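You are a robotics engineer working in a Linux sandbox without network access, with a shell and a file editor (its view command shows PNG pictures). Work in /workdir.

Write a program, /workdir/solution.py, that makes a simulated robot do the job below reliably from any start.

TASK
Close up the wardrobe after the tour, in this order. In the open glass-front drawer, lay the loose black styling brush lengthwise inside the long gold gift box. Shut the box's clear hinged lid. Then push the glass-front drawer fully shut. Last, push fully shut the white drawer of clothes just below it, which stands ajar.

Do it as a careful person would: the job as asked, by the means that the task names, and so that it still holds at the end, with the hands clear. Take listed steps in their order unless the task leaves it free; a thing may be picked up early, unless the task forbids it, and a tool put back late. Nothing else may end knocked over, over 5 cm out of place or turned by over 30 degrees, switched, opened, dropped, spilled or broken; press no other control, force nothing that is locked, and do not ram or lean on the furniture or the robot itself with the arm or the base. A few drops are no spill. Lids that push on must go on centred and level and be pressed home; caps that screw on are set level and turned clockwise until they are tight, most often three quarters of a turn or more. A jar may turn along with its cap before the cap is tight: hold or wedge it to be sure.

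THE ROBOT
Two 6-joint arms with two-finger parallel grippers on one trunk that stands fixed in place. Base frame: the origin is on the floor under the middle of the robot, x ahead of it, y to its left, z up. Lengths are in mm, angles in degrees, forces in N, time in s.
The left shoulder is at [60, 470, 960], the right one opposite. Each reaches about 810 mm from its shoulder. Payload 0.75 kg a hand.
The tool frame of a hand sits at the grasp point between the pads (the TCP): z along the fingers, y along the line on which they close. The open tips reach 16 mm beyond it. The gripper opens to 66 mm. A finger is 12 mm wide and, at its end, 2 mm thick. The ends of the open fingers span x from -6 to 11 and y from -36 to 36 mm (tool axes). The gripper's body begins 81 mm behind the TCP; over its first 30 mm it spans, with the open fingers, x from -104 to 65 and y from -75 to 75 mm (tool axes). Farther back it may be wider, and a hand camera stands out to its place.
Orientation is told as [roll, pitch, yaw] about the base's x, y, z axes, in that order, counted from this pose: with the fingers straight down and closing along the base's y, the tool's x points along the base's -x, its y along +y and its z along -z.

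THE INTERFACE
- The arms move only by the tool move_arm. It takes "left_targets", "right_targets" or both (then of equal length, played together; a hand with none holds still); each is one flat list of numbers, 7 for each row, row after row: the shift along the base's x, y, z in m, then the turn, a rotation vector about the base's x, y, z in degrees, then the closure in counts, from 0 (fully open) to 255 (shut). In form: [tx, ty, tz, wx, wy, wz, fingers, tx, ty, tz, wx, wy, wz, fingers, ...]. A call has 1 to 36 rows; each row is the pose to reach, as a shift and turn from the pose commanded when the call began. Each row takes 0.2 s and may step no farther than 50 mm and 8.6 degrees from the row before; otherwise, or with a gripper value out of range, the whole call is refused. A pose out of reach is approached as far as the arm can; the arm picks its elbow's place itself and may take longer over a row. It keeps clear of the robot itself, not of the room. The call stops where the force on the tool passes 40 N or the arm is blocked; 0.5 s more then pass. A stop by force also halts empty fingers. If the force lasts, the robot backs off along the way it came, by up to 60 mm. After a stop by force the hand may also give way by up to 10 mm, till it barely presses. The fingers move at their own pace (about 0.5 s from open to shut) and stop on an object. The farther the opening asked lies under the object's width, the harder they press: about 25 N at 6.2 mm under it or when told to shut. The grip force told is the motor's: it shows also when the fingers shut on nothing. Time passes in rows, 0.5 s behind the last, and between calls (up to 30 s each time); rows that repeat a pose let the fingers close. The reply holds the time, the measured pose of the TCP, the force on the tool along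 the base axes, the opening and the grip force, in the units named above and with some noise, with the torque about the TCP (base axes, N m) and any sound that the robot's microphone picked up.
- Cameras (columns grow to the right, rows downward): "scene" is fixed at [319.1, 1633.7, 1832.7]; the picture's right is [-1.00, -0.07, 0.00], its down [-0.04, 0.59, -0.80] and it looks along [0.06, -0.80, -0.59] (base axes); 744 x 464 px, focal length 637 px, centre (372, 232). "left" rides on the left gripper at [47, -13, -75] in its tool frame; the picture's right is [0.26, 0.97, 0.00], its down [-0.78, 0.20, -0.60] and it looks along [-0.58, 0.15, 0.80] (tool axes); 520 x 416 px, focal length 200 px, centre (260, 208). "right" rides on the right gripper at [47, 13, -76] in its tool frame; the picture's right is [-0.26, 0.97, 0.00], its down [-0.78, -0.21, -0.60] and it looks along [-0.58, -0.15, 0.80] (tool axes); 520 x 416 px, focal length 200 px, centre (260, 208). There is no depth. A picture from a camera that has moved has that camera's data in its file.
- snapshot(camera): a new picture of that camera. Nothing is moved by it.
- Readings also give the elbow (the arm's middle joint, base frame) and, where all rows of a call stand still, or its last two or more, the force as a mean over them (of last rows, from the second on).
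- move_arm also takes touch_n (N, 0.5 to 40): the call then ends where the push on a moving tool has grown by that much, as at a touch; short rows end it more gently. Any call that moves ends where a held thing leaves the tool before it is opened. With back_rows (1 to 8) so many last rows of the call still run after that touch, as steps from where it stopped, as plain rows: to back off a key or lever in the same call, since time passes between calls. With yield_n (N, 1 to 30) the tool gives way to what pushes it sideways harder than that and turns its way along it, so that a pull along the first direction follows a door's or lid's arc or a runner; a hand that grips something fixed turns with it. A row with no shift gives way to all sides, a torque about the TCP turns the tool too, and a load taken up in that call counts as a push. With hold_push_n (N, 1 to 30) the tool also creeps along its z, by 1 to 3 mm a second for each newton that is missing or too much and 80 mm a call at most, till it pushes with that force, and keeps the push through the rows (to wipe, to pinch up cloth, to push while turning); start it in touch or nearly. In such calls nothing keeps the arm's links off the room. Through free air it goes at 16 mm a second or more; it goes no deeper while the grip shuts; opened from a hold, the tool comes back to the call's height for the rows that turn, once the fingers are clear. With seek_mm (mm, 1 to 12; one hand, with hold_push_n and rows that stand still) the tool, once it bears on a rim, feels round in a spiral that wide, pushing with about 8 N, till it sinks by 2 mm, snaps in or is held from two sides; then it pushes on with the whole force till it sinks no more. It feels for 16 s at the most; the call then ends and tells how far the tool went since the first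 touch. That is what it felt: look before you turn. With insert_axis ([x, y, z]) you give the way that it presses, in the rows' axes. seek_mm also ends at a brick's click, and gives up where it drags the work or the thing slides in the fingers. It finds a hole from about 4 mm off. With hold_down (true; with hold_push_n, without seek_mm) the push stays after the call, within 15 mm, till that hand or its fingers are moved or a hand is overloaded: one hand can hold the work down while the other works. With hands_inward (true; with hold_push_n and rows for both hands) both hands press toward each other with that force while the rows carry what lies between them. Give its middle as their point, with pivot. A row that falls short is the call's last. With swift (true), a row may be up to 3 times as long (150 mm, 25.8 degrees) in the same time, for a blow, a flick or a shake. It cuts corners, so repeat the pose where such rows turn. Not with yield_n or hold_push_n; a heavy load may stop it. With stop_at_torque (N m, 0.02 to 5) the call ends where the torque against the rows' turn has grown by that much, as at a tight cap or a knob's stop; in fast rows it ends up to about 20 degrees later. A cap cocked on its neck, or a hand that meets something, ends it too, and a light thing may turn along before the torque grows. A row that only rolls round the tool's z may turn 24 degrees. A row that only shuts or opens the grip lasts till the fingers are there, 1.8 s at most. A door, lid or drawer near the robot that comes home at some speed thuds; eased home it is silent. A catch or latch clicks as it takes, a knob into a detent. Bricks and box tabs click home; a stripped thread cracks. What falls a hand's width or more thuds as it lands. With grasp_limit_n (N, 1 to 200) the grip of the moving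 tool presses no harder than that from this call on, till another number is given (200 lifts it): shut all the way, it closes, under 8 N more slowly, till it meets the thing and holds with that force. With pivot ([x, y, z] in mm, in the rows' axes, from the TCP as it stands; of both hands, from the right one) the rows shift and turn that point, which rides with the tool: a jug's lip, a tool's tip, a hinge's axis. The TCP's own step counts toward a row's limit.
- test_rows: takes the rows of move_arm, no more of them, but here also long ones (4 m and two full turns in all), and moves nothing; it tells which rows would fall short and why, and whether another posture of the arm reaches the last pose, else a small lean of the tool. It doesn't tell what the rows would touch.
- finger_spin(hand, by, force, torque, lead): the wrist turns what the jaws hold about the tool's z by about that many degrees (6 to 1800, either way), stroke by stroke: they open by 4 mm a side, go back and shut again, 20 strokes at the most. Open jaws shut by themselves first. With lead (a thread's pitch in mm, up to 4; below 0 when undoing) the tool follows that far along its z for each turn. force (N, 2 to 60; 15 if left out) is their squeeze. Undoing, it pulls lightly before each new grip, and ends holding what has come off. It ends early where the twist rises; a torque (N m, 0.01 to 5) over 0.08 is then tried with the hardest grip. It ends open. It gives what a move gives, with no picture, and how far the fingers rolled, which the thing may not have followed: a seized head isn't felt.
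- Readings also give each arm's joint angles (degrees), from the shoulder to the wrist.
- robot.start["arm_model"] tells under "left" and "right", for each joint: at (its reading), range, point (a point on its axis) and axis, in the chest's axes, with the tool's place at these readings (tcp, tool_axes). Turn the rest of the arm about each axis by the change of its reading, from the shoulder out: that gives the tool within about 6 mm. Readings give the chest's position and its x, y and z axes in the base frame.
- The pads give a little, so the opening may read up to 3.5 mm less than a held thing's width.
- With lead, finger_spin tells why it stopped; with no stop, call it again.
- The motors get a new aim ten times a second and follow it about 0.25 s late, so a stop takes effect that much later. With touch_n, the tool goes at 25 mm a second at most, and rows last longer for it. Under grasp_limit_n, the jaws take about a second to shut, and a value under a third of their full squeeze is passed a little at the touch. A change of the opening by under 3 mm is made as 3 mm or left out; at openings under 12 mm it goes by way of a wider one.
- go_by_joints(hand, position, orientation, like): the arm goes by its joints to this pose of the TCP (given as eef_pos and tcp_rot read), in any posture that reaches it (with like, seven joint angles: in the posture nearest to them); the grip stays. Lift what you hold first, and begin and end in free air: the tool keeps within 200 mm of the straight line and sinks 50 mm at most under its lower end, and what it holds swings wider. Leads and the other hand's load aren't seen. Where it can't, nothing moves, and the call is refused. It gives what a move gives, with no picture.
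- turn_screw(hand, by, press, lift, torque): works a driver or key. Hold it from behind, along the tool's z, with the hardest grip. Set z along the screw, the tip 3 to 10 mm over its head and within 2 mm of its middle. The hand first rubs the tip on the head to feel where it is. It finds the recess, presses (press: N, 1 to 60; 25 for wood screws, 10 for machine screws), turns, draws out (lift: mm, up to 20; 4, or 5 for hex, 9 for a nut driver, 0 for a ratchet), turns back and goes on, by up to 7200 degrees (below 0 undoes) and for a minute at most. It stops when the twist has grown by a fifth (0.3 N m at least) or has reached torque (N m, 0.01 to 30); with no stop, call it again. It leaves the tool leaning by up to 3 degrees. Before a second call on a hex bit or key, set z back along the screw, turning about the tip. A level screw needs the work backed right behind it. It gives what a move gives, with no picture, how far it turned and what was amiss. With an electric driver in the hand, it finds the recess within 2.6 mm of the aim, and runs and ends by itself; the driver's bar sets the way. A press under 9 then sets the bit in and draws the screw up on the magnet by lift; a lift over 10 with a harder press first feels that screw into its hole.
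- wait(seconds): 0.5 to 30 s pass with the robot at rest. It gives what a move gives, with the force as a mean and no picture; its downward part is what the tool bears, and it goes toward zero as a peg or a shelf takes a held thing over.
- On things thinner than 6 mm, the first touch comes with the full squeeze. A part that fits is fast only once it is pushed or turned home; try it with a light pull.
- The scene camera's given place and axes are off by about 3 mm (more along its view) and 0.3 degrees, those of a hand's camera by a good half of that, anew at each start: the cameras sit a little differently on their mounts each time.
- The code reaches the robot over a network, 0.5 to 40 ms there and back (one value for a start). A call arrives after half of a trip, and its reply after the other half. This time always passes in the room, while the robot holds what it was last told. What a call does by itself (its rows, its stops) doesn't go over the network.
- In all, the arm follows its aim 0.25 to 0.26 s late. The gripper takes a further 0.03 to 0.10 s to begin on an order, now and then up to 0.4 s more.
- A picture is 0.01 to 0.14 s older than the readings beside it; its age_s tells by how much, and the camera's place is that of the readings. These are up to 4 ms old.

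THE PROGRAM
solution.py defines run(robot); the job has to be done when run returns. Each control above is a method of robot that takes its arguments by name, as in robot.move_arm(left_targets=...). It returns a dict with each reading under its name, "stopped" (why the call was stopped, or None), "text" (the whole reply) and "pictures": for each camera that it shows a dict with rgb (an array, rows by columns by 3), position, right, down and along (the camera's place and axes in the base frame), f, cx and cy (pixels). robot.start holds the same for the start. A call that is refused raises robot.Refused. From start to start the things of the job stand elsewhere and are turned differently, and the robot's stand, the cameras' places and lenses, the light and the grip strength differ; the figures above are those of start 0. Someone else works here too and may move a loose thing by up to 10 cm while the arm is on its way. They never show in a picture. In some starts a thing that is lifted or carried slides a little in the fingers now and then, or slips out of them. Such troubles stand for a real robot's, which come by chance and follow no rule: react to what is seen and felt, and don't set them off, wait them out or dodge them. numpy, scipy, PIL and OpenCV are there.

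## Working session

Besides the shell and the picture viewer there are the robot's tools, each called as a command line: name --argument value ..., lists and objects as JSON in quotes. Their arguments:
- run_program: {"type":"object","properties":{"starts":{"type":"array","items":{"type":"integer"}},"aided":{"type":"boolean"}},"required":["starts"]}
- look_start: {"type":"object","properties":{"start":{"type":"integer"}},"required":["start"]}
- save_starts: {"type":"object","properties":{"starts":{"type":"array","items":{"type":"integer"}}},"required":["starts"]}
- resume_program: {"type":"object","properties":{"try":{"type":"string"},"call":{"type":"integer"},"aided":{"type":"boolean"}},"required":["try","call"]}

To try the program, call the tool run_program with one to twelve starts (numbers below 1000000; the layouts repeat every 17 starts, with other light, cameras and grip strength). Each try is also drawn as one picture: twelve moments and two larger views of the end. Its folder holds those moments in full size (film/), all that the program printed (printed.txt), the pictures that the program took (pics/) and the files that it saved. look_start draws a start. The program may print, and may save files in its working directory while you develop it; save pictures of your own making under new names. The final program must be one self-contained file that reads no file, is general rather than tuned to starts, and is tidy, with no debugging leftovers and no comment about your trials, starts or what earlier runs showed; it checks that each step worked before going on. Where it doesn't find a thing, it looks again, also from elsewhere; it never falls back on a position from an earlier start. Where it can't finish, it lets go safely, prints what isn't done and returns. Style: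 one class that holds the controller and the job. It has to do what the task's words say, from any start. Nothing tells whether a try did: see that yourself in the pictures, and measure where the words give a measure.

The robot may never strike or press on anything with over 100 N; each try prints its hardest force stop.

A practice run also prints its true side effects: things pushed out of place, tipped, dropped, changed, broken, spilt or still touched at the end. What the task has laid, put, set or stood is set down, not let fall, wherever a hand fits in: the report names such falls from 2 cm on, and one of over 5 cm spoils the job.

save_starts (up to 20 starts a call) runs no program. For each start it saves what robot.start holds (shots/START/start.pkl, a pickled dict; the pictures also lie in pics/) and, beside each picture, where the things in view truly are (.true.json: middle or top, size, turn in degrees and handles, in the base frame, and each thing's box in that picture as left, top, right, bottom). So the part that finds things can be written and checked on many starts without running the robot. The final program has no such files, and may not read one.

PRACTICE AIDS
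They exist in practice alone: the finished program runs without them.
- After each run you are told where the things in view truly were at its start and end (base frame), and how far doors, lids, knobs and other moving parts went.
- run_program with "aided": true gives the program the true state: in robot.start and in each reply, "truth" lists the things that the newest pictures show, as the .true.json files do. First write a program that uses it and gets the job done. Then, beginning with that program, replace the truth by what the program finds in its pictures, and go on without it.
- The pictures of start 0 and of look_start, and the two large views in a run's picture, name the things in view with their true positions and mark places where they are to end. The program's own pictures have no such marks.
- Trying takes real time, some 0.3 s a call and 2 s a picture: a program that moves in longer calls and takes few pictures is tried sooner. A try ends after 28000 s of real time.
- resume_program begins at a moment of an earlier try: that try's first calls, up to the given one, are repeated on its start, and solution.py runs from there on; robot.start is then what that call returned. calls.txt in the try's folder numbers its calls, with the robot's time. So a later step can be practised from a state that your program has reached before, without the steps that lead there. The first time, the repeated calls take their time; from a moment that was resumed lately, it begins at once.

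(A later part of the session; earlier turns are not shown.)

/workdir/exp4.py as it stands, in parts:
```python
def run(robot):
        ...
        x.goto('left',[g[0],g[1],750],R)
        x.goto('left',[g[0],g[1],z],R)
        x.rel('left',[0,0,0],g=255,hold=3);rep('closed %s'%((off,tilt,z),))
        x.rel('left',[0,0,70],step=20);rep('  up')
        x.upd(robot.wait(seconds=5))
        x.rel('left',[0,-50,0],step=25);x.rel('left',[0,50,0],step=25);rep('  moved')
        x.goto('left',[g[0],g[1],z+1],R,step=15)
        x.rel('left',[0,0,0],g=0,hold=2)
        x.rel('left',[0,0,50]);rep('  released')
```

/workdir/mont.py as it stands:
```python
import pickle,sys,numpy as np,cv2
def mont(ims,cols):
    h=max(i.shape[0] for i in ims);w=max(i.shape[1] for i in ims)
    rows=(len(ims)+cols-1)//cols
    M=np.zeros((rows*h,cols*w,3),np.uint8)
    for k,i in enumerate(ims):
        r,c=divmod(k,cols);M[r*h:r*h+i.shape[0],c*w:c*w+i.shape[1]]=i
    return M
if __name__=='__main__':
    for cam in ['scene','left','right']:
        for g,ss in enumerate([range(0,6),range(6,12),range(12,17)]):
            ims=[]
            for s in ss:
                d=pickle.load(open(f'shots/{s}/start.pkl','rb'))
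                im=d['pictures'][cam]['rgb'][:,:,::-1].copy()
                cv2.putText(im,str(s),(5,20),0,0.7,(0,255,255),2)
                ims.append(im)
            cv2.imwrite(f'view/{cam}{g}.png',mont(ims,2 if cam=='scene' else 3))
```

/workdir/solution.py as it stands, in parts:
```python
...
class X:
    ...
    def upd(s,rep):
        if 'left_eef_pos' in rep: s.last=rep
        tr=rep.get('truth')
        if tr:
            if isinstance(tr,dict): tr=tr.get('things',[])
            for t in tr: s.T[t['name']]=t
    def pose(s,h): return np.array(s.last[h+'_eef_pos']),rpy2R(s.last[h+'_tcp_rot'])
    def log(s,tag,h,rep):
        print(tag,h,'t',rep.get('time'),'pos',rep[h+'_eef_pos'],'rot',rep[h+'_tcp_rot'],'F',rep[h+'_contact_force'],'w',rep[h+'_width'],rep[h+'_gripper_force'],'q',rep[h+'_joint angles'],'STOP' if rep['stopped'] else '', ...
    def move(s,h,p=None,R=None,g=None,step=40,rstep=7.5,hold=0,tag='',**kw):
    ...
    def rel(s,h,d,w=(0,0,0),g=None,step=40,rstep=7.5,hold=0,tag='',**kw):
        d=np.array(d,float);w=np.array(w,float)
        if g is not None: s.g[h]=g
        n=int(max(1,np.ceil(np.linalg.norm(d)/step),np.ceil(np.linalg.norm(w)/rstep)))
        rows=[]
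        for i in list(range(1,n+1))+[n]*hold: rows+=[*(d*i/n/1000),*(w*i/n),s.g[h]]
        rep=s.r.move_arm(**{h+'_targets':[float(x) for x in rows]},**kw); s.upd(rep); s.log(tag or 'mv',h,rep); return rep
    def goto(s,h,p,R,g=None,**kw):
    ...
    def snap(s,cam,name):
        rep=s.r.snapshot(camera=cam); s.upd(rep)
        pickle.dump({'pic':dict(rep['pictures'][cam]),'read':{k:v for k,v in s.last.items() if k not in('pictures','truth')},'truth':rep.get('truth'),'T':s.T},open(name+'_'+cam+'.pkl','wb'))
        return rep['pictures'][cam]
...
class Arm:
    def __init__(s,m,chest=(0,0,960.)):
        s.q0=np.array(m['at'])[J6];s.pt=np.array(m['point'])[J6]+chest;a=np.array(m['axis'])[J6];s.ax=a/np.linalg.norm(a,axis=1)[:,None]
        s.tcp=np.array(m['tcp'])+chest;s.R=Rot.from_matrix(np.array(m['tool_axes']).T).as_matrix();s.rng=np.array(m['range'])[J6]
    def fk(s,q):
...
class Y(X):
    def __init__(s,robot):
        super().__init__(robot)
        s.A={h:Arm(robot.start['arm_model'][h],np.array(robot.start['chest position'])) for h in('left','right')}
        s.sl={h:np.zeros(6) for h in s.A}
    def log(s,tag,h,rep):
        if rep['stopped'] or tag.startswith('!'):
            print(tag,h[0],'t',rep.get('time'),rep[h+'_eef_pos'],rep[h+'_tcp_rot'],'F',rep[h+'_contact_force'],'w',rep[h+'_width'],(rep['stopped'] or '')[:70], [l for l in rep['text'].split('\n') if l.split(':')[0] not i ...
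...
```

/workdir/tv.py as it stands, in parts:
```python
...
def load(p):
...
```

View /workdir/view/z.png

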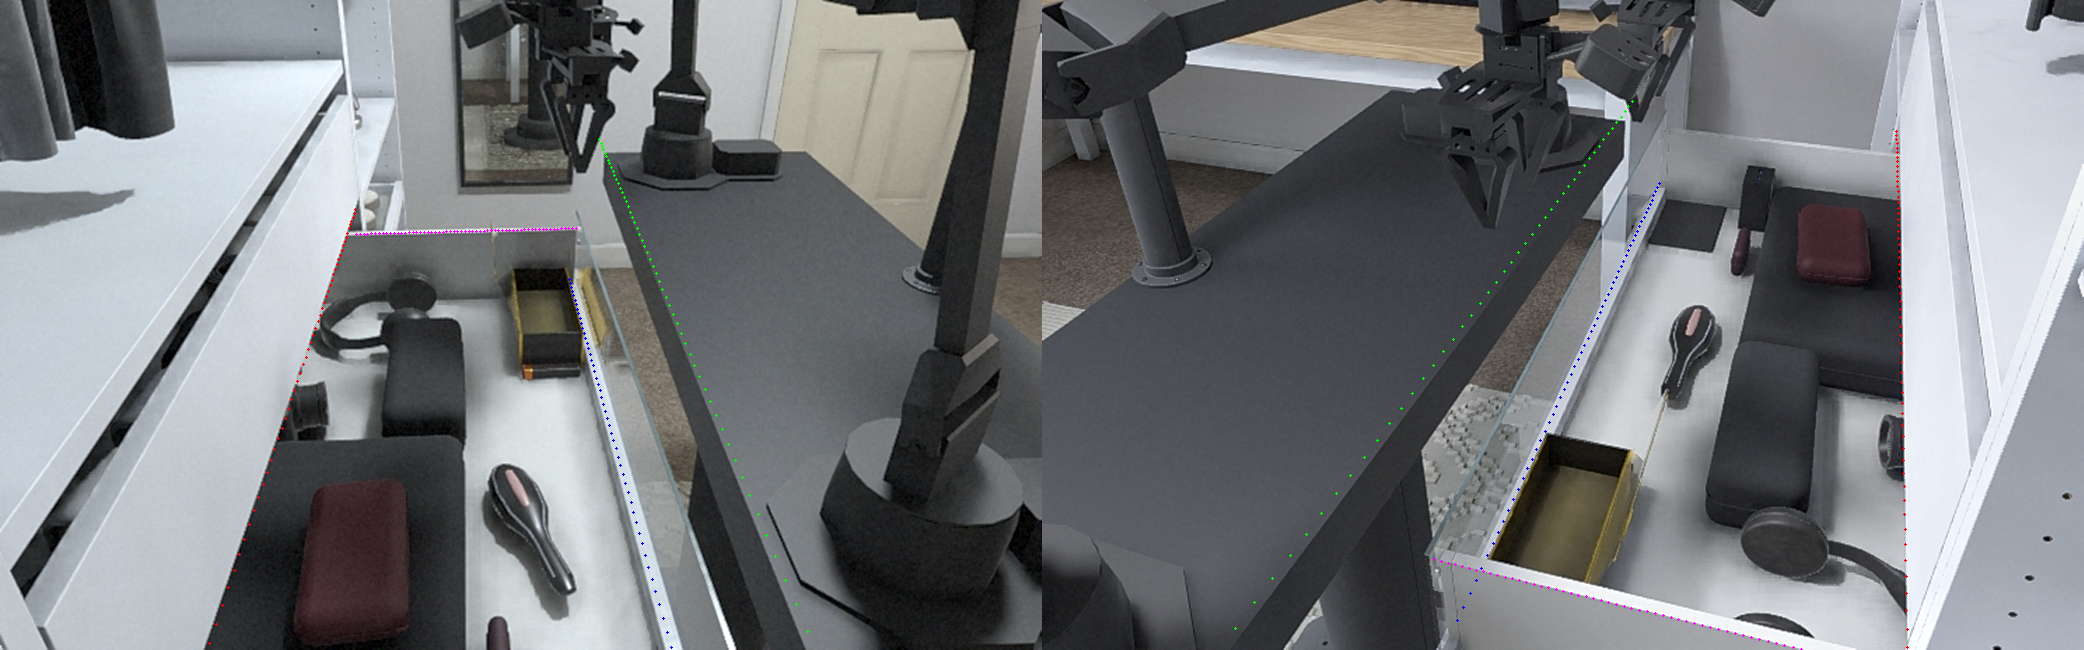

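```bash
cd /workdir; cat > head.py <<'E'
"""Lays the styling brush in the gift box, shuts the box's lid and pushes both drawers home.

Poses are 4 x 4 matrices in mm. Unless named otherwise they are given in the drawer's frame: x (u) points into
the wardrobe from the glass front, y (v) runs along the glass to the left, z is the height over the room's floor.
"""
import itertools

import cv2
import numpy as np
from numpy.linalg import inv, norm


def twist(values):
    """Pose from a shift and a rotation vector in degrees."""
    T = np.eye(4)
    T[:3, 3] = values[:3]
    T[:3, :3] = cv2.Rodrigues(np.radians(np.array(values[3:], float)))[0]
    return T


def frame(position=(0, 0, 0), **turns):
    """Pose at a position, turned about its own axes in the order named."""
    T = twist([*position, 0, 0, 0])
    for axis, angle in turns.items():
        T = T @ twist([0, 0, 0, *np.eye(3)['xyz'.index(axis)] * angle])
    return T


def rotvec(T):
    return np.degrees(cv2.Rodrigues(np.ascontiguousarray(T[:3, :3]))[0].ravel())


def step_between(a, b):
    """Shift and rotation vector, in the outer axes, that take pose a to pose b."""
    return np.r_[b[:3, 3] - a[:3, 3], rotvec(b[:3, :3] @ a[:3, :3].T)]


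def stepped(T, step):
    moved = twist([0, 0, 0, *step[3:]]) @ T
    moved[:3, 3] = T[:3, 3] + step[:3]
    return moved


def raised(T, by):
    return frame((0, 0, by)) @ T


def at_height(T, z):
    return raised(T, z - T[2, 3])


def carry(T, points):
    return np.asarray(points, float) @ T[:3, :3].T + T[:3, 3]


def yaw_of(T):
    return np.degrees(np.arctan2(T[1, 0], T[0, 0]))


def outline(stations):
    """Closed outline from one of its two mirrored halves."""
    half = np.array(stations, float)
    return np.vstack([half * (1, -1, 1), half[::-1], half[:1] * (1, -1, 1)])


def edge(corners, channel, side, spacing=8.0, weight=1.0):
    """Samples along a polyline: point, tangent, way to the side where the channel is high, channel, weight."""
    rows = []
    for a, b in zip(np.array(corners[:-1], float), np.array(corners[1:], float)):
        count = max(1, round(norm(b - a) / spacing))
        tangent = (b - a) / norm(b - a)
        high = side * np.cross(tangent, (0, 0, 1))
        rows += [[*(a + (b - a) * (i + 0.5) / count), *tangent, *high, channel, weight] for i in range(count)]
    return np.array(rows)


# Picture channels.
LIGHT, GOLD, PINK, TEAL, YELLOW = range(5)

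# The wardrobe.
FLOOR = 686.0
GLASS_TOP = 838.0
CABINET = 362.0
LOW_DRAWER_TOP = 644.0
LOW_DRAWER_FRONT = 273.0
BOX_CORNER_V = -334.0
FAR = 2000.0
OBSTACLES = np.array([
    [(-FAR, -FAR, 0), (3, FAR, GLASS_TOP)],
    [(0, -FAR, 0), (14, FAR, 722)],
    [(0, -FAR, 0), (FAR, FAR, FLOOR - 10)],
    [(CABINET, -FAR, 0), (FAR, FAR, FAR)],
    [(0, -FAR, 0), (FAR, -450, 812)],
    [(188, -FAR, 0), (FAR, 0, 772)],
    [(188, 0, 0), (FAR, FAR, 762)],
    [(225, 100, 0), (FAR, FAR, 803)],
    [(140, 225, 0), (FAR, FAR, 732)],
    [(0, 355, 0), (FAR, FAR, 772)]])

# The box: origin in the middle of its rim, x toward the hinge.
RIM = 748.0
BOX_FLOOR = -42.0
HINGE = np.array([47.0, 0.0, 1.0])
LID = 94.0
BOX_ROOM_U = 98.0
BOX_EDGES = np.vstack(
    [edge([(44 * s, -105 * s, 0), (44 * s, 105 * s, 0)], GOLD, 1) for s in (-1, 1)]
    + [edge([(40 * s, 107 * s, 0), (-40 * s, 107 * s, 0)], LIGHT, 1, 10, 0.5) for s in (-1, 1)]
    + [edge([(a + s, 109 * s, 0), (a - s, 109 * s, 0)], GOLD, -1, weight=3) for a in (-45.5, 46) for s in (-1, 1)])

# The brush: origin in its middle, x from the head to the handle.
BRUSH_HALF_HEIGHT = 19.0
BRUSH_GRIP = (-19.0, 0.0, 6.0)
BRUSH_OUTLINE = outline([(-99, 5, 6), (-93, 13, 6), (-82, 21, 6), (-66, 26, 6), (-48, 28, 6), (-30, 28, 6), (-12, 25, 6),
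                         (2, 19, 6), (15, 14, 6), (33, 11, 6), (60, 11.5, 6), (82, 12, 6), (99, 8, 6)])
STRIPE = outline([(-81, 3, 15), (-72, 5.5, 17), (-48, 6, 19), (-24, 5.5, 18), (-15, 3, 17)])
BRUSH_EDGES = np.vstack([edge(BRUSH_OUTLINE, LIGHT, 1, 6), edge(STRIPE, PINK, -1, 5)])

# The hand, in its tool frame.
DOWN = frame(y=180)
OPEN = 66.0
WRIST = 200.0
FINGER = np.array([(x, y, z) for z, thick, xs in ((16, 2, (-3, 7)), (-7, 11, (-12, 10)), (-30, 20, (-22, 14)),
                                                  (-52, 24, (-31, 24)), (-81, 24, (-31, 24)))
                   for x in xs for y in (0, thick)], float)
BODY = np.array(
    [(x, y, z) for x in (-27, 22) for y in range(-75, 76, 15) for z in (-81, -94, -107)]
    + [(x, y, z) for x, z in ((47, -71), (65, -81), (57, -95)) for y in (-28, 0, 28)]
    + [(x, y, z) for x, z in ((-50, -84), (-75, -87), (-102, -90), (-111, -114), (-90, -135)) for y in (-21, 21)]
    + [(x, y, z) for x in (-35, 35) for y in (-35, 35) for z in (-140, -170, -200)], float)

# The arm.
JOINTS = [0, 1, 3, 4, 5, 6]
JOINT_FRICTION = np.array([0.17, 0.95, 0.52, 0.23, 0.27, 0.17])
JOINT_MARGIN = np.array([10, 3, 8, 20, 6, 8])
MAX_STRETCH = 568.0
TRAVEL_HEIGHT = 890.0
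REST = {'left': frame((290, 430, 1020)) @ DOWN, 'right': frame((270, -400, 1020)) @ DOWN}


class Unfinished(Exception):
    """A step of the job could not be done."""


E
cat > body.py <<'E'
class WardrobeJob:
    def __init__(self, robot):
        self.robot = robot
        self.reading = robot.start
        chest = np.array(robot.start['chest position'])
        self.chains = {}
        for hand in REST:
            model = robot.start['arm_model'][hand]
            axes = np.array(model['axis'])[JOINTS]
            tool = frame(model['tcp'] + chest)
            tool[:3, :3] = np.array(model['tool_axes']).T
            self.chains[hand] = dict(
                at=np.array(model['at'])[JOINTS], limits=np.array(model['range'])[JOINTS],
                points=np.array(model['point'])[JOINTS] + chest, axes=axes / norm(axes, axis=1, keepdims=True),
                tool=twist([*tool[:3, 3], *rotvec(tool)]))
        self.slack = {hand: np.zeros(6) for hand in REST}
        self.opening = {hand: OPEN for hand in REST}
        self.offset = {hand: np.eye(4) for hand in REST}
        self.located = {hand: False for hand in REST}
        self.drawer = np.eye(4)
        self.box = self.brush = self.held = None

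    # ---------------------------------------------------------------- kinematics

    def forward(self, hand, q):
        """Tool pose in the base frame, and its Jacobian per degree."""
        chain = self.chains[hand]
        T, axes, points = np.eye(4), [], []
        for axis, point, angle in zip(chain['axes'], chain['points'], q - chain['at']):
            axes.append(T[:3, :3] @ axis)
            points.append(carry(T, point))
            link = twist([0, 0, 0, *axis * angle])
            link[:3, 3] = point - link[:3, :3] @ point
            T = T @ link
        T = T @ chain['tool']
        return T, np.vstack([np.radians(np.cross(axes, T[:3, 3] - points)).T, np.transpose(axes)])

    def solve(self, hand, goal, q):
        q = np.array(q, float)
        for _ in range(30):
            T, J = self.forward(hand, q)
            miss = step_between(T, goal)
            if np.abs(miss).max() < 0.01:
                break
            change = np.linalg.solve(J.T @ J + 1e-3 * np.eye(6), J.T @ miss)
            q += change * min(1, 20 / np.abs(change).max())
        return q

    def wrist_from_shoulder(self, hand, goal):
        return carry(self.drawer @ goal, (0, 0, -WRIST)) - self.chains[hand]['points'][1]

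    def posture(self, hand, goal):
        """Elbow-up joint angles for a goal."""
        way = self.wrist_from_shoulder(hand, goal)
        goal = self.drawer @ goal
        q = np.array([np.degrees(np.arctan2(way[1], way[0])) * self.chains[hand]['axes'][0, 2], 30, 90, 0, 60, 0])
        T, J = self.forward(hand, q)
        q[5] = yaw_of(inv(T) @ goal) * (J[3:, 5] @ T[:3, 2])
        q = self.solve(hand, goal, q)
        if abs((q[3] + 180) % 360 - 180) > 90:
            q = q * (1, 1, 1, 1, -1, 1) + (0, 0, 0, 180, 0, 180)
        return (q + 180) % 360 - 180

    def reaches(self, hand, *goals, stretch=MAX_STRETCH):
        """Whether the arm gets to all goals, neither near full stretch nor near a joint's end."""
        low, high = self.chains[hand]['limits'].T
        return (all(norm(self.wrist_from_shoulder(hand, goal)) < stretch for goal in goals)
                and all(((low + JOINT_MARGIN < q) & (q < high - JOINT_MARGIN)).all()
                        for q in (self.posture(hand, goal) for goal in goals)))

    @staticmethod
    def fingers(opening):
        return [(FINGER + (0, opening / 2, 0)) * (1, side, 1) for side in (-1, 1)]

    def clearance(self, goal, opening=OPEN, with_box=True):
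        """Least distance from the hand at a goal to the drawer and what is kept in it."""
        points = carry(goal, np.vstack([BODY, *self.fingers(opening)]))
        blocks = OBSTACLES
        if with_box:
            u, v = self.box[:2, 3]
            blocks = np.vstack([blocks, [[(u - 50, v - 112, 0), (u + 50, v + 112, RIM)],
                                         [(u + 50, v - 112, 0), (u + 110, v + 112, 850)]]])
        beyond = np.maximum(blocks[:, None, 0] - points, points - blocks[:, None, 1])
        return (norm(np.maximum(beyond, 0), axis=2) + np.minimum(beyond.max(2), 0)).min()

    # ---------------------------------------------------------------- motion

    def read_pose(self, hand):
        roll, pitch, yaw = self.reading[hand + '_tcp_rot']
        return frame(self.reading[hand + '_eef_pos'], z=yaw, y=pitch, x=roll) @ DOWN

    def tool(self, hand):
        """Where the tool is, corrected by what its camera last saw."""
        return inv(self.drawer) @ self.read_pose(hand) @ self.offset[hand]

    def joints(self, hand):
        return self.solve(hand, self.read_pose(hand), np.array(self.reading[hand + '_joint angles'])[JOINTS])

    def send(self, hand, steps, **options):
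        closure = round(255 * (1 - np.clip(self.opening[hand] / OPEN, 0, 1)))
        rows = [float(value) for step in steps for value in (*step[:3] / 1000, *step[3:], closure)]
        self.reading = self.robot.move_arm(**{hand + '_targets': rows}, **options)
        return not self.reading['stopped']

    def move(self, hand, *goals, speed=150, **options):
        """Straight moves through the goals, each joint led by its friction. False if the move was stopped."""
        path = [self.read_pose(hand)]
        for goal in goals:
            start = path[-1]
            step = step_between(start, self.drawer @ goal @ inv(self.offset[hand]))
            count = int(max(1, np.ceil(norm(step[:3]) * 5 / speed), np.ceil(norm(step[3:]) / 6.5)))
            path += [stepped(start, step * (i + 1) / count) for i in range(count)]
        for first in range(1, len(path), 24):
            q = before = self.joints(hand)
            slack = self.slack[hand]
            aims = [self.forward(hand, q + slack)[0]]
            for pose in path[first:first + 24]:
                after = self.solve(hand, pose, q)
                q, slack = after, np.clip(slack + 12 * (after - q), -JOINT_FRICTION, JOINT_FRICTION)
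                last = aims[-1]
                step = step_between(last, self.forward(hand, q + slack)[0])
                count = int(max(1, np.ceil(norm(step[:3]) / 48), np.ceil(norm(step[3:]) / 8.3)))
                aims += [stepped(last, step * (i + 1) / count) for i in range(count)]
            if not self.send(hand, [step_between(aims[0], aim) for aim in aims[1:37]], **options):
                self.slack[hand] = np.zeros(6)
                return False
            now = self.joints(hand)
            self.slack[hand] = np.where(np.abs(now - before) > 0.4, slack,
                                        np.clip(q + slack - now, -JOINT_FRICTION, JOINT_FRICTION))
        return True

    def settle(self, hand, goal, within=1.5, speed=150):
        """Moves to a goal and corrects until the readings agree with it. False if the way is blocked."""
        stops = 0
        for _ in range(5):
            stops += not self.move(hand, goal, speed=speed)
            miss = norm(step_between(self.tool(hand), goal)[:3])
            if miss < within or stops == 2:
                break
        return miss < within + 4

    def travel(self, hand, goal, within=5.0, height=TRAVEL_HEIGHT):
        """Rises, crosses over to a goal, turning the way that the joints allow, and settles there."""
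        self.offset[hand], self.located[hand] = np.eye(4), False
        for _ in range(3):
            start = at_height(self.tool(hand), max(self.tool(hand)[2, 3], height))
            end = at_height(goal, max(goal[2, 3], height))
            q0, q1 = self.joints(hand), self.posture(hand, end)
            q0 = self.solve(hand, self.drawer @ start, q0)
            path = [start] if self.tool(hand)[2, 3] < height - 5 else []
            for share in np.linspace(0, 1, 2 + int(np.abs(q1 - q0).max() / 45))[1:]:
                pose = inv(self.drawer) @ self.forward(hand, q0 + share * (q1 - q0))[0]
                pose[:3, 3] = start[:3, 3] + share * (end - start)[:3, 3]
                path.append(pose)
            if self.move(hand, *path, speed=200):
                break
        return norm(step_between(self.tool(hand), goal)[:3]) < within or self.settle(hand, goal, within)

    def grip(self, hand, opening):
        self.opening[hand] = opening
        self.send(hand, [np.zeros(6)] * 3)
        return self.reading[hand + '_width']

    def rest(self, hand):
        if norm(self.read_pose(hand)[:3, 3] - REST[hand][:3, 3]) > 60:
            self.travel(hand, inv(self.drawer) @ REST[hand], within=25)

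    def take_turn(self, hand):
        """Gets the other hand out of this one's way."""
        self.rest('left' if hand == 'right' else 'right')

    # ---------------------------------------------------------------- seeing

    @staticmethod
    def channels(rgb):
        """Brightness and colour measures, freed from the camera's exposure and colour cast."""
        picture = rgb.astype(np.float32) + 4
        colours = picture[::4, ::4].reshape(-1, 3)
        level = colours.mean(1)
        colours = colours[(level >= np.percentile(level[level < 250], 40)) & (level < 250)]
        tints = np.log(colours / colours.mean(1, keepdims=True))
        cast = np.median(tints, 0)
        for radius in (0.12, 0.06, 0.04):
            near = np.abs(tints - cast).max(1) < radius
            cast = tints[near].mean(0) if near.any() else cast
        picture *= 130 / np.percentile(level, 85) / np.exp(cast)
        r, g, b = cv2.GaussianBlur(picture, (0, 0), 0.7).transpose(2, 0, 1)
        grey = (r + g + b) / 3
        light = np.log(grey + 10)
        yellow = 2.5 * (np.minimum(r, 1.1 * g) - b) / (grey + 60)
        pink = 5 * (r - g - np.abs(g - b) / 2) / (grey + 40)
        return [light, yellow + 0.5 * light, pink, np.clip((g - r) / (grey + 40), -0.04, 0.1), yellow]

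    def look(self, camera):
        """A new picture, with the camera's pose; a hand's own fingers are blanked."""
        picture = self.robot.snapshot(camera=camera)['pictures'][camera]
        pose = frame(picture['position'])
        pose[:3, :3] = np.transpose([picture['right'], picture['down'], picture['along']])
        view = dict(maps=self.channels(picture['rgb']), camera=inv(self.drawer) @ pose,
                    f=picture['f'], centre=np.array([picture['cx'], picture['cy']]))
        if camera in REST:
            view['camera'] = self.tool(camera) @ inv(self.read_pose(camera)) @ pose
            for finger in self.fingers(self.reading[camera + '_width']):
                view = self.hide(view, carry(self.tool(camera), finger))
        return view

    @staticmethod
    def project(view, points, shift=np.eye(4)):
        local = carry(inv(shift @ view['camera']), points)
        return view['centre'] + view['f'] * local[..., :2] / np.maximum(local[..., 2:], 1e-3)

    @staticmethod
    def sample(image, pixels):
        """Values at pixels; not a number outside the picture and where it is blanked."""
        where = np.clip(pixels, -9, 9999).astype(np.float32).reshape(-1, pixels.shape[-2], 2) - 0.5
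        return cv2.remap(image, where, None, cv2.INTER_LINEAR, borderValue=np.nan).reshape(pixels.shape[:-1])

    @staticmethod
    def hide(view, points):
        """The view with a convex body blanked."""
        local = carry(inv(view['camera']), points)
        front, behind = local[local[:, 2] > 5], local[local[:, 2] <= 5]
        local = np.vstack([front] + [a + (b - a) * (a[2] - 5) / (a[2] - b[2]) for a in front for b in behind])
        mask = np.zeros(view['maps'][LIGHT].shape, np.uint8)
        if len(local):
            corners = view['centre'] + view['f'] * local[:, :2] / local[:, 2:]
            cv2.fillConvexPoly(mask, cv2.convexHull(corners.astype(np.int32)), 1)
        mask = cv2.dilate(mask, np.ones((7, 7), np.uint8)) > 0
        return dict(view, maps=[np.where(mask, np.nan, image).astype(np.float32) for image in view['maps']])

    def search(self, view, edges, centre, span, yaws, cell=2.0, gap=3.0):
        """Best level pose of an edge model round a point, and its score from 0 to 1."""
        pad = int((norm(edges[:, :2], axis=1).max() + 10) / cell)
        half = (np.array(span) / cell).astype(int)
        us, vs = (c + cell * np.arange(-h - pad, h + pad + 1) for c, h in zip(centre, half))
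        kinds, flat = edges[:, 9].astype(int), {}
        for kind in set(kinds):
            grid = np.stack(np.meshgrid(us, vs, [centre[2] + edges[kinds == kind, 2].mean()], indexing='ij'), -1)
            flat[kind] = cv2.GaussianBlur(self.sample(view['maps'][kind], self.project(view, grid[:, :, 0])), (3, 3), 0.7)
        n, m = 2 * half + 1
        best, score = None, -np.inf
        for yaw in yaws:
            high, low = (np.round(carry(frame(z=yaw), edges[:, :3] + side * gap * edges[:, 6:9])[:, :2] / cell).astype(int) + pad
                         for side in (1, -1))
            total = np.zeros((n, m), np.float32)
            for (a, b), (c, d), kind in zip(high, low, kinds):
                total += np.nan_to_num(np.clip(flat[kind][a:a + n, b:b + m] - flat[kind][c:c + n, d:d + m], -0.4, 0.6))
            i, j = np.unravel_index(total.argmax(), total.shape)
            if total[i, j] > score:
                best, score = frame((us[i + pad], vs[j + pad], centre[2]), z=yaw), total[i, j]
        return best, score / len(edges) / 0.6

    def find_glass(self, view, centre, span, yaws, length):
        """The greenish top edge of the glass: its pose, its contrast and the outermost points seen of it."""
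        us, vs = np.arange(-span - 8, span + 8.5), np.arange(-length, length + 1, 4.0)
        grid = np.stack(np.meshgrid(us, vs, [0.0], indexing='ij'), -1)[:, :, 0]
        best = None, 0.0, ()
        for yaw in yaws:
            T = frame((*centre, GLASS_TOP), z=yaw)
            teal = self.sample(view['maps'][TEAL], self.project(view, carry(T, grid)))
            strips = teal[16:], teal[8:-8], teal[:-16]
            seen = np.isfinite(sum(strips))
            inner, line, outer = (np.where(seen, strip, 0).sum(1) / np.maximum(seen.sum(1), 25) for strip in strips)
            ridge = np.minimum(line - np.maximum(inner, outer), line + 0.01) * np.minimum(seen.sum(1) / 50, 1) ** 0.5
            ridge = np.convolve(ridge, np.ones(5) / 5, 'same')
            i = ridge.argmax()
            if ridge[i] > best[1] and seen[i].any():
                best = T @ frame((us[i + 8], 0, 0)), ridge[i], carry(T, grid[i + 8][seen[i]][[0, -1]])
        return best

    def match_edges(self, view, edges, pixels, normals, reach):
        """How far along its normal each edge sample's step lies in the picture, and how strong it is."""
        offsets = np.arange(-reach - 2, reach + 2.1, 0.5)
        probes = pixels[:, None] + offsets[:, None] * normals[:, None]
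        kinds, profile = edges[:, 9].astype(int), np.zeros(probes.shape[:2])
        for kind in set(kinds):
            profile[kinds == kind] = self.sample(view['maps'][kind], probes[kinds == kind])
        rise = np.nan_to_num(profile[:, 6:] + profile[:, 5:-1] - profile[:, 1:-5] - profile[:, :-6]) / 2
        offsets = offsets[3:-3]
        peak = (rise * np.exp(-0.3 * (offsets / reach) ** 2))[:, 1:-1].argmax(1) + 1
        a, b, c = (rise[np.arange(len(edges)), peak + k] for k in (-1, 0, 1))
        between = 0.25 * np.clip((a - c) / np.minimum(a - 2 * b + c, -1e-6), -1, 1)
        return offsets[peak] + between, np.clip((b - 0.08) / 0.25, 0, 1)

    def fit(self, view, edges, coarse, expected, spread, pivot=np.eye(4), camera_spread=np.zeros(6), glass=()):
        """Refines a thing's pose and the camera's together, each within its spread (mm and degrees).

        Returns the camera's correction, the thing's pose and the share of its edges that the picture bears out."""
        sigma = np.r_[camera_spread, spread]
        free = np.diag(sigma)[sigma > 0]
        x = np.zeros(len(free))
        eye = view['camera'][:3, 3]

        def poses(x):
            steps = x @ free
            return pivot @ twist(steps[:6]) @ inv(pivot), expected @ twist(steps[6:])

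        def pixels(shift, thing, by=0):
            return self.project(view, carry(thing, edges[:, :3] + by), shift)

        def misses(x):
            shift, thing = poses(x)
            (u, _, z), rays = carry(shift, eye), (np.reshape(glass, (-1, 3)) - eye) @ shift[:3, :3].T
            past_glass = (-u * rays[:, 2] - (GLASS_TOP - z) * rays[:, 0]) / np.hypot(rays[:, 0], rays[:, 2])
            return np.r_[((pixels(shift, thing) - targets) * normals).sum(1) * seen, past_glass]

        for reach in (0, 8, 6, 4, 3, 2, 2):
            placed = poses(x) if reach else (np.eye(4), coarse)
            targets = pixels(*placed)
            along = pixels(*placed, edges[:, 3:6]) - targets
            normals = along[:, ::-1] * (1, -1) / (norm(along, axis=1, keepdims=True) + 1e-9)
            normals *= np.sign(((pixels(*placed, edges[:, 6:9]) - targets) * normals).sum(1, keepdims=True))
            seen = np.isfinite(self.sample(view['maps'][LIGHT], targets))
            found, strength = self.match_edges(view, edges, targets, normals, reach) if reach else (np.zeros(len(edges)), 0.1)
            targets = targets + found[:, None] * normals
            for _ in range(4):
                miss = misses(x)
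                J = np.stack([misses(x + 1e-3 * e) - miss for e in np.eye(len(x))], 1) * 1e3
                weight = np.r_[edges[:, 10] * strength * seen, np.ones(len(glass))] / 2
                if reach:
                    weight /= (1 + (miss / (0.3 * reach + 0.4)) ** 2) ** 2
                x -= np.linalg.solve(J.T @ (weight[:, None] * J) + np.eye(len(x)), J.T @ (weight * miss) + x)
        good = seen & (strength > 0.3) & (np.abs(miss[:len(edges)]) < 1.5)
        view['dbg'] = (pixels(*poses(x)), targets, seen, good, miss, normals, strength, glass)  # DEV
        return *poses(x), good.sum() / max(seen.sum(), 0.4 * len(edges))

    def locate(self, hand, view, edges, expected, span, yaws):
        """Finds a thing on the drawer's floor with a hand's camera and corrects that hand's pose. None if not seen."""
        coarse, score = self.search(view, edges, expected[:3, 3], span, yaws)
        if score < 0.2:
            return None
        _, contrast, glass = self.find_glass(view, (0, view['camera'][1, 3]), 30, np.arange(-9, 9.1), 200)
        glass = glass if contrast > 0.02 else ()
        moved = step_between(expected, coarse)
        if self.located[hand] and norm(moved[:2]) < 12 and abs(moved[5]) < 8:
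            spread, camera_spread = [2, 2, 0, 0, 0, 1], [3, 3, 3, 1.2, 1.2, 1.2]
        else:
            expected, spread, camera_spread = coarse, [30, 30, 0, 0, 0, 10], [6, 6, 6, 2.5, 2.5, 2.5]
        tool = self.tool(hand)
        shift, thing, share = self.fit(view, edges, coarse, expected, spread, tool @ frame((0, 0, -150)), camera_spread, glass)
        if share < 0.5:
            return None
        self.offset[hand] = self.offset[hand] @ inv(tool) @ shift @ tool
        self.located[hand] = True
        view['camera'] = shift @ view['camera']
        return thing

    def see_box(self, hand, view=None, span=(110, 110)):
        view = view or self.look(hand)
        box = self.locate(hand, view, BOX_EDGES, self.box, span, yaw_of(self.box) + np.arange(-24, 25, 3))
        if box is not None:
            self.box = box
        return box is not None

    def see_brush(self, hand, span=(110, 130)):
        brush = self.locate(hand, self.look(hand), BRUSH_EDGES, self.brush, span, np.arange(0, 360, 5))
        if brush is not None:
            self.brush = brush
        return brush is not None

    def see_held(self, hand):
        """Measures how the brush sits in the hand. Returns the view without the brush, or None if it is gone."""
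        view, tool = self.look(hand), self.tool(hand)
        if self.reading[hand + '_width'] < 15:
            self.held = None
            return None
        _, brush, share = self.fit(view, BRUSH_EDGES, tool @ self.held, tool @ self.held, [5, 2, 3, 6, 6, 5])
        self.held = inv(tool) @ brush
        for part in (BRUSH_OUTLINE[:, 0] <= 15, BRUSH_OUTLINE[:, 0] >= 15):
            view = self.hide(view, carry(brush, np.vstack([BRUSH_OUTLINE[part] + (0, 0, dz) for dz in (-14, 6)])))
        return view

    def lid_angle(self, view):
        """The angle at which the lid's gold edge shows best."""
        angles = np.arange(0, 131, 2.0)
        radial = np.stack([-np.cos(np.radians(angles)), 0 * angles, np.sin(np.radians(angles))], 1)
        points = carry(self.box, (HINGE + (LID - 2) * radial)[:, None] + np.arange(-100, 101, 5)[:, None] * (0, 1, 0))
        pixels = self.project(view, points)
        along = pixels[:, -1] - pixels[:, 0]
        normals = along[:, None, ::-1] * (1, -1) / norm(along, axis=1)[:, None, None]
        line, *sides = (self.sample(view['maps'][YELLOW], pixels + k * normals) for k in (0, -9, 9))
        ridge = np.clip(line - np.maximum(*sides), 0, 0.5)
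        return angles, np.nansum(ridge, 1) / np.maximum(np.isfinite(ridge).sum(1), 12)

    # ---------------------------------------------------------------- finding the drawer and the box

    def survey(self):
        view = self.look('scene')
        glass, contrast, _ = self.find_glass(view, (280, 250), 130, np.arange(-14, 14.1, 0.5), 420)
        self.drawer = at_height(glass, 0)
        view['camera'] = inv(self.drawer) @ view['camera']
        box, score = self.search(view, BOX_EDGES, (100, -250, RIM), (70, 300), range(-9, 10, 3))
        along = frame((0, box[1, 3] - BOX_CORNER_V, 0))
        self.drawer, self.box = self.drawer @ along, inv(along) @ box
        view['camera'] = inv(along) @ view['camera']
        self.brush, score = self.search(view, BRUSH_EDGES, (105, 60, FLOOR + BRUSH_HALF_HEIGHT), (80, 250), range(0, 360, 6))

    def box_hand(self):
        return 'left' if (self.drawer @ self.box)[1, 3] > 0 else 'right'

    def within_reach(self, hand, pose):
        """A pose, tilted about the tool's point toward the hand's shoulder as far as reaching it takes."""
        for tilt in range(0, 41, 4):
            tilted = stepped(pose, np.array([0, 0, 0, tilt if hand == 'right' else -tilt, 0, 0]))
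            if self.reaches(hand, tilted, stretch=MAX_STRETCH - 15):
                break
        return tilted

    def view_box(self, hand):
        """Looks down on the box with an empty hand; returns the view."""
        self.take_turn(hand)
        self.opening[hand] = OPEN
        for place in ((0, 0, 150), (30, 0, 200), (10, 60, 180), (10, -40, 180)):
            self.travel(hand, self.within_reach(hand, frame(carry(self.box, place), y=20) @ DOWN), within=10)
            view = self.look(hand)
            if self.see_box(hand, view):
                return view
        raise Unfinished('the gift box was not found')

    def make_room(self):
        """Slides the box a little away from the glass, so that the hand's width fits beside it."""
        hand = self.box_hand()
        self.view_box(hand)
        for _ in range(3):
            need = BOX_ROOM_U - self.box[0, 3]
            if need < 5:
                return
            inside = self.within_reach(hand, self.box @ frame((25, 0, 7), y=-6) @ DOWN)
            self.settle(hand, raised(inside, 125), within=4)
            self.see_box(hand)
            inside = self.within_reach(hand, self.box @ frame((25, 0, 7), y=-6) @ DOWN)
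            self.settle(hand, raised(inside, 35), within=3)
            self.see_box(hand)
            inside = self.within_reach(hand, self.box @ frame((25, 0, 7), y=-6) @ DOWN)
            need = BOX_ROOM_U - self.box[0, 3]
            self.settle(hand, inside, speed=60)
            pushed = frame((12 + need, 0, 0)) @ inside
            self.note('before push')  # DEV
            self.move(hand, pushed, speed=25)
            self.note('after push')  # DEV
            self.move(hand, frame((-8, 0, 0)) @ pushed, frame((-8, 0, 40)) @ pushed, speed=60)
            self.box = frame((need, 0, 0)) @ self.box
            self.view_box(hand)

    # ---------------------------------------------------------------- the brush

    @staticmethod
    def grasp(end, tilt, lean):
        """Tool pose on the brush's head; with end 1 the hand's camera is on the handle's side."""
        return frame(BRUSH_GRIP, z=90 * end, y=lean, x=-tilt) @ frame(z=90) @ DOWN @ frame((-2, 0, -7))

    def laying_pose(self, held, drop=9.0):
        """Tool pose that has the held brush level and lengthwise in the middle of the box."""
        end = 1 if held[0, 0] > 0 else -1
        along = held[:3, 0] * -end
        across = np.array([0.0, 1, 0]) - along * along[1]
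        across *= -1 / norm(across)
        axes = np.eye(4)
        axes[:3] = np.c_[across, along, np.cross(across, along), held[:3, 3]]
        return self.box @ frame((0, 0, BOX_FLOOR + BRUSH_HALF_HEIGHT + drop), y=-3) @ inv(axes)

    def can_lay(self, held, stretch=MAX_STRETCH):
        pose = self.laying_pose(held)
        return self.reaches('left', pose, raised(pose, 100), stretch=stretch)

    def best_grasp(self, brush, grasps, least):
        """The first of the (cost, grasp) pairs, cheapest and roomiest first, that the left arm can do."""
        rated = []
        for cost, grasp in grasps:
            room = self.clearance(brush @ grasp)
            if room >= least:
                rated.append((cost + 2 * max(0, 20 - room), grasp))
        for cost, grasp in sorted(rated, key=lambda pair: pair[0]):
            if self.reaches('left', brush @ grasp, at_height(brush @ grasp, TRAVEL_HEIGHT)):
                return grasp
        return None

    def direct_grasps(self):
        """Grasps with which the brush can go into the box, with their costs."""
        grasps = []
        for end, tilt in itertools.product((1, -1), (20, 25, 30, 35, 40)):
            if tilt <= (40 if end == 1 else 35) and self.can_lay(inv(self.grasp(end, tilt, 0))):
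                flip = self.brush[1, 0] * end > 0
                grasps += [(abs(tilt - 28) + abs(lean) + 25 * flip, self.grasp(end, tilt, lean)) for lean in range(-9, 10, 3)]
        return grasps

    def pick(self, grasp):
        """Takes the brush from the drawer's floor. False if it has to be looked for again."""
        hand = 'left'
        for rise, within in ((130, 6), (45, 2.5), (0, 1.5)):
            planned = self.brush
            if not self.settle(hand, raised(self.brush @ grasp, rise), within, speed=150 if rise else 70):
                return False
            if not self.see_brush(hand):
                return False
            moved = step_between(planned, self.brush)
            if norm(moved[:2]) > (20 if rise else 8) or abs(moved[5]) > 12 or self.clearance(self.brush @ grasp) < 5:
                return False
        if norm(step_between(self.tool(hand), self.brush @ grasp)[:3]) > 3:
            self.settle(hand, self.brush @ grasp, speed=70)
        self.held = inv(grasp)
        self.note('before grip')  # DEV
        if not 42 < self.grip(hand, 0) < 60:
            self.held = None
            self.grip(hand, OPEN)
            return False
        self.move(hand, raised(self.tool(hand), 70), speed=100)
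        self.note('lifted')  # DEV
        return self.see_held(hand) is not None

    def put_aside(self):
        """Lays the held brush on the free floor of the drawer, placed so that it can be taken into the box."""
        hand, grasp, direct = 'left', inv(self.held), self.direct_grasps()
        v_now = np.clip((self.tool(hand) @ self.held)[1, 3], 20, 100)
        spots = []
        for u, v, yaw in itertools.product((100, 108, 92, 116), (v_now, v_now + 40), (-90, 90)):
            spot = frame((u, v, FLOOR + BRUSH_HALF_HEIGHT), z=yaw)
            turn = norm(step_between(self.tool(hand), spot @ grasp)[3:])
            room = self.clearance(spot @ grasp)
            if self.reaches(hand, spot @ grasp):
                useful = self.best_grasp(spot, direct, 12) is not None
                spots.append((100 * (not useful) + 5 * max(0, 14 - room) + turn / 6 + abs(u - 100) / 2, spot, turn))
        _, spot, turn = min(spots, key=lambda entry: entry[0])
        offset = self.offset[hand]
        if turn > 60:
            self.travel(hand, at_height(spot @ grasp, TRAVEL_HEIGHT))
            self.offset[hand] = offset
        self.move(hand, raised(spot @ grasp, 70))
        if self.see_held(hand) is not None:
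            self.settle(hand, raised(spot @ grasp, 4), within=3, speed=70)
        self.note('aside')  # DEV
        self.grip(hand, OPEN)
        self.held, self.brush = None, spot
        self.move(hand, raised(self.tool(hand), 90), speed=100)

    def find_brush(self):
        for v in (self.brush[1, 3], 60, -120, 220):
            self.opening['left'] = OPEN
            self.travel('left', frame((110, v, TRAVEL_HEIGHT), x=-28, z=90) @ DOWN, within=15)
            self.brush = frame((110, v, FLOOR + BRUSH_HALF_HEIGHT))
            if self.see_brush('left', span=(90, 170)):
                return True
        return False

    def fetch_brush(self):
        """Ends with the brush in the left hand, held so that it can go into the box."""
        self.take_turn('left')
        for _ in range(6):
            if not self.find_brush():
                raise Unfinished('the brush was not found')
            grasp = self.best_grasp(self.brush, self.direct_grasps(), 12)
            direct = grasp is not None
            if not direct:
                others = [(abs(lean) + abs(tilt - 15) / 3 + 15 * (self.brush[1, 0] * end > 0), self.grasp(end, tilt, lean))
                          for end in (1, -1) for tilt in range(-15, 31, 5) for lean in range(-30, 31, 5)]
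                grasp = self.best_grasp(self.brush, others, 8)
            if grasp is None:
                raise Unfinished('the hand does not fit round the brush')
            self.note('plan', direct, grasp)  # DEV
            self.travel('left', at_height(self.brush @ grasp, TRAVEL_HEIGHT), within=15)
            if self.pick(grasp):
                if direct and self.can_lay(self.held, MAX_STRETCH + 12):
                    return
                self.put_aside()
        raise Unfinished('the brush could not be picked up')

    def lay_brush(self):
        """Lowers the held brush into the box and lets go."""
        hand = 'left'
        before = frame((0, 230, 0)) @ raised(self.laying_pose(self.held), 100)
        turn = norm(step_between(self.tool(hand), before)[3:])
        self.travel(hand, before, within=25, height=TRAVEL_HEIGHT if turn > 60 else 800)
        for rise, within in ((100, 6), (100, 4), (45, 2), (0, 1.5)):
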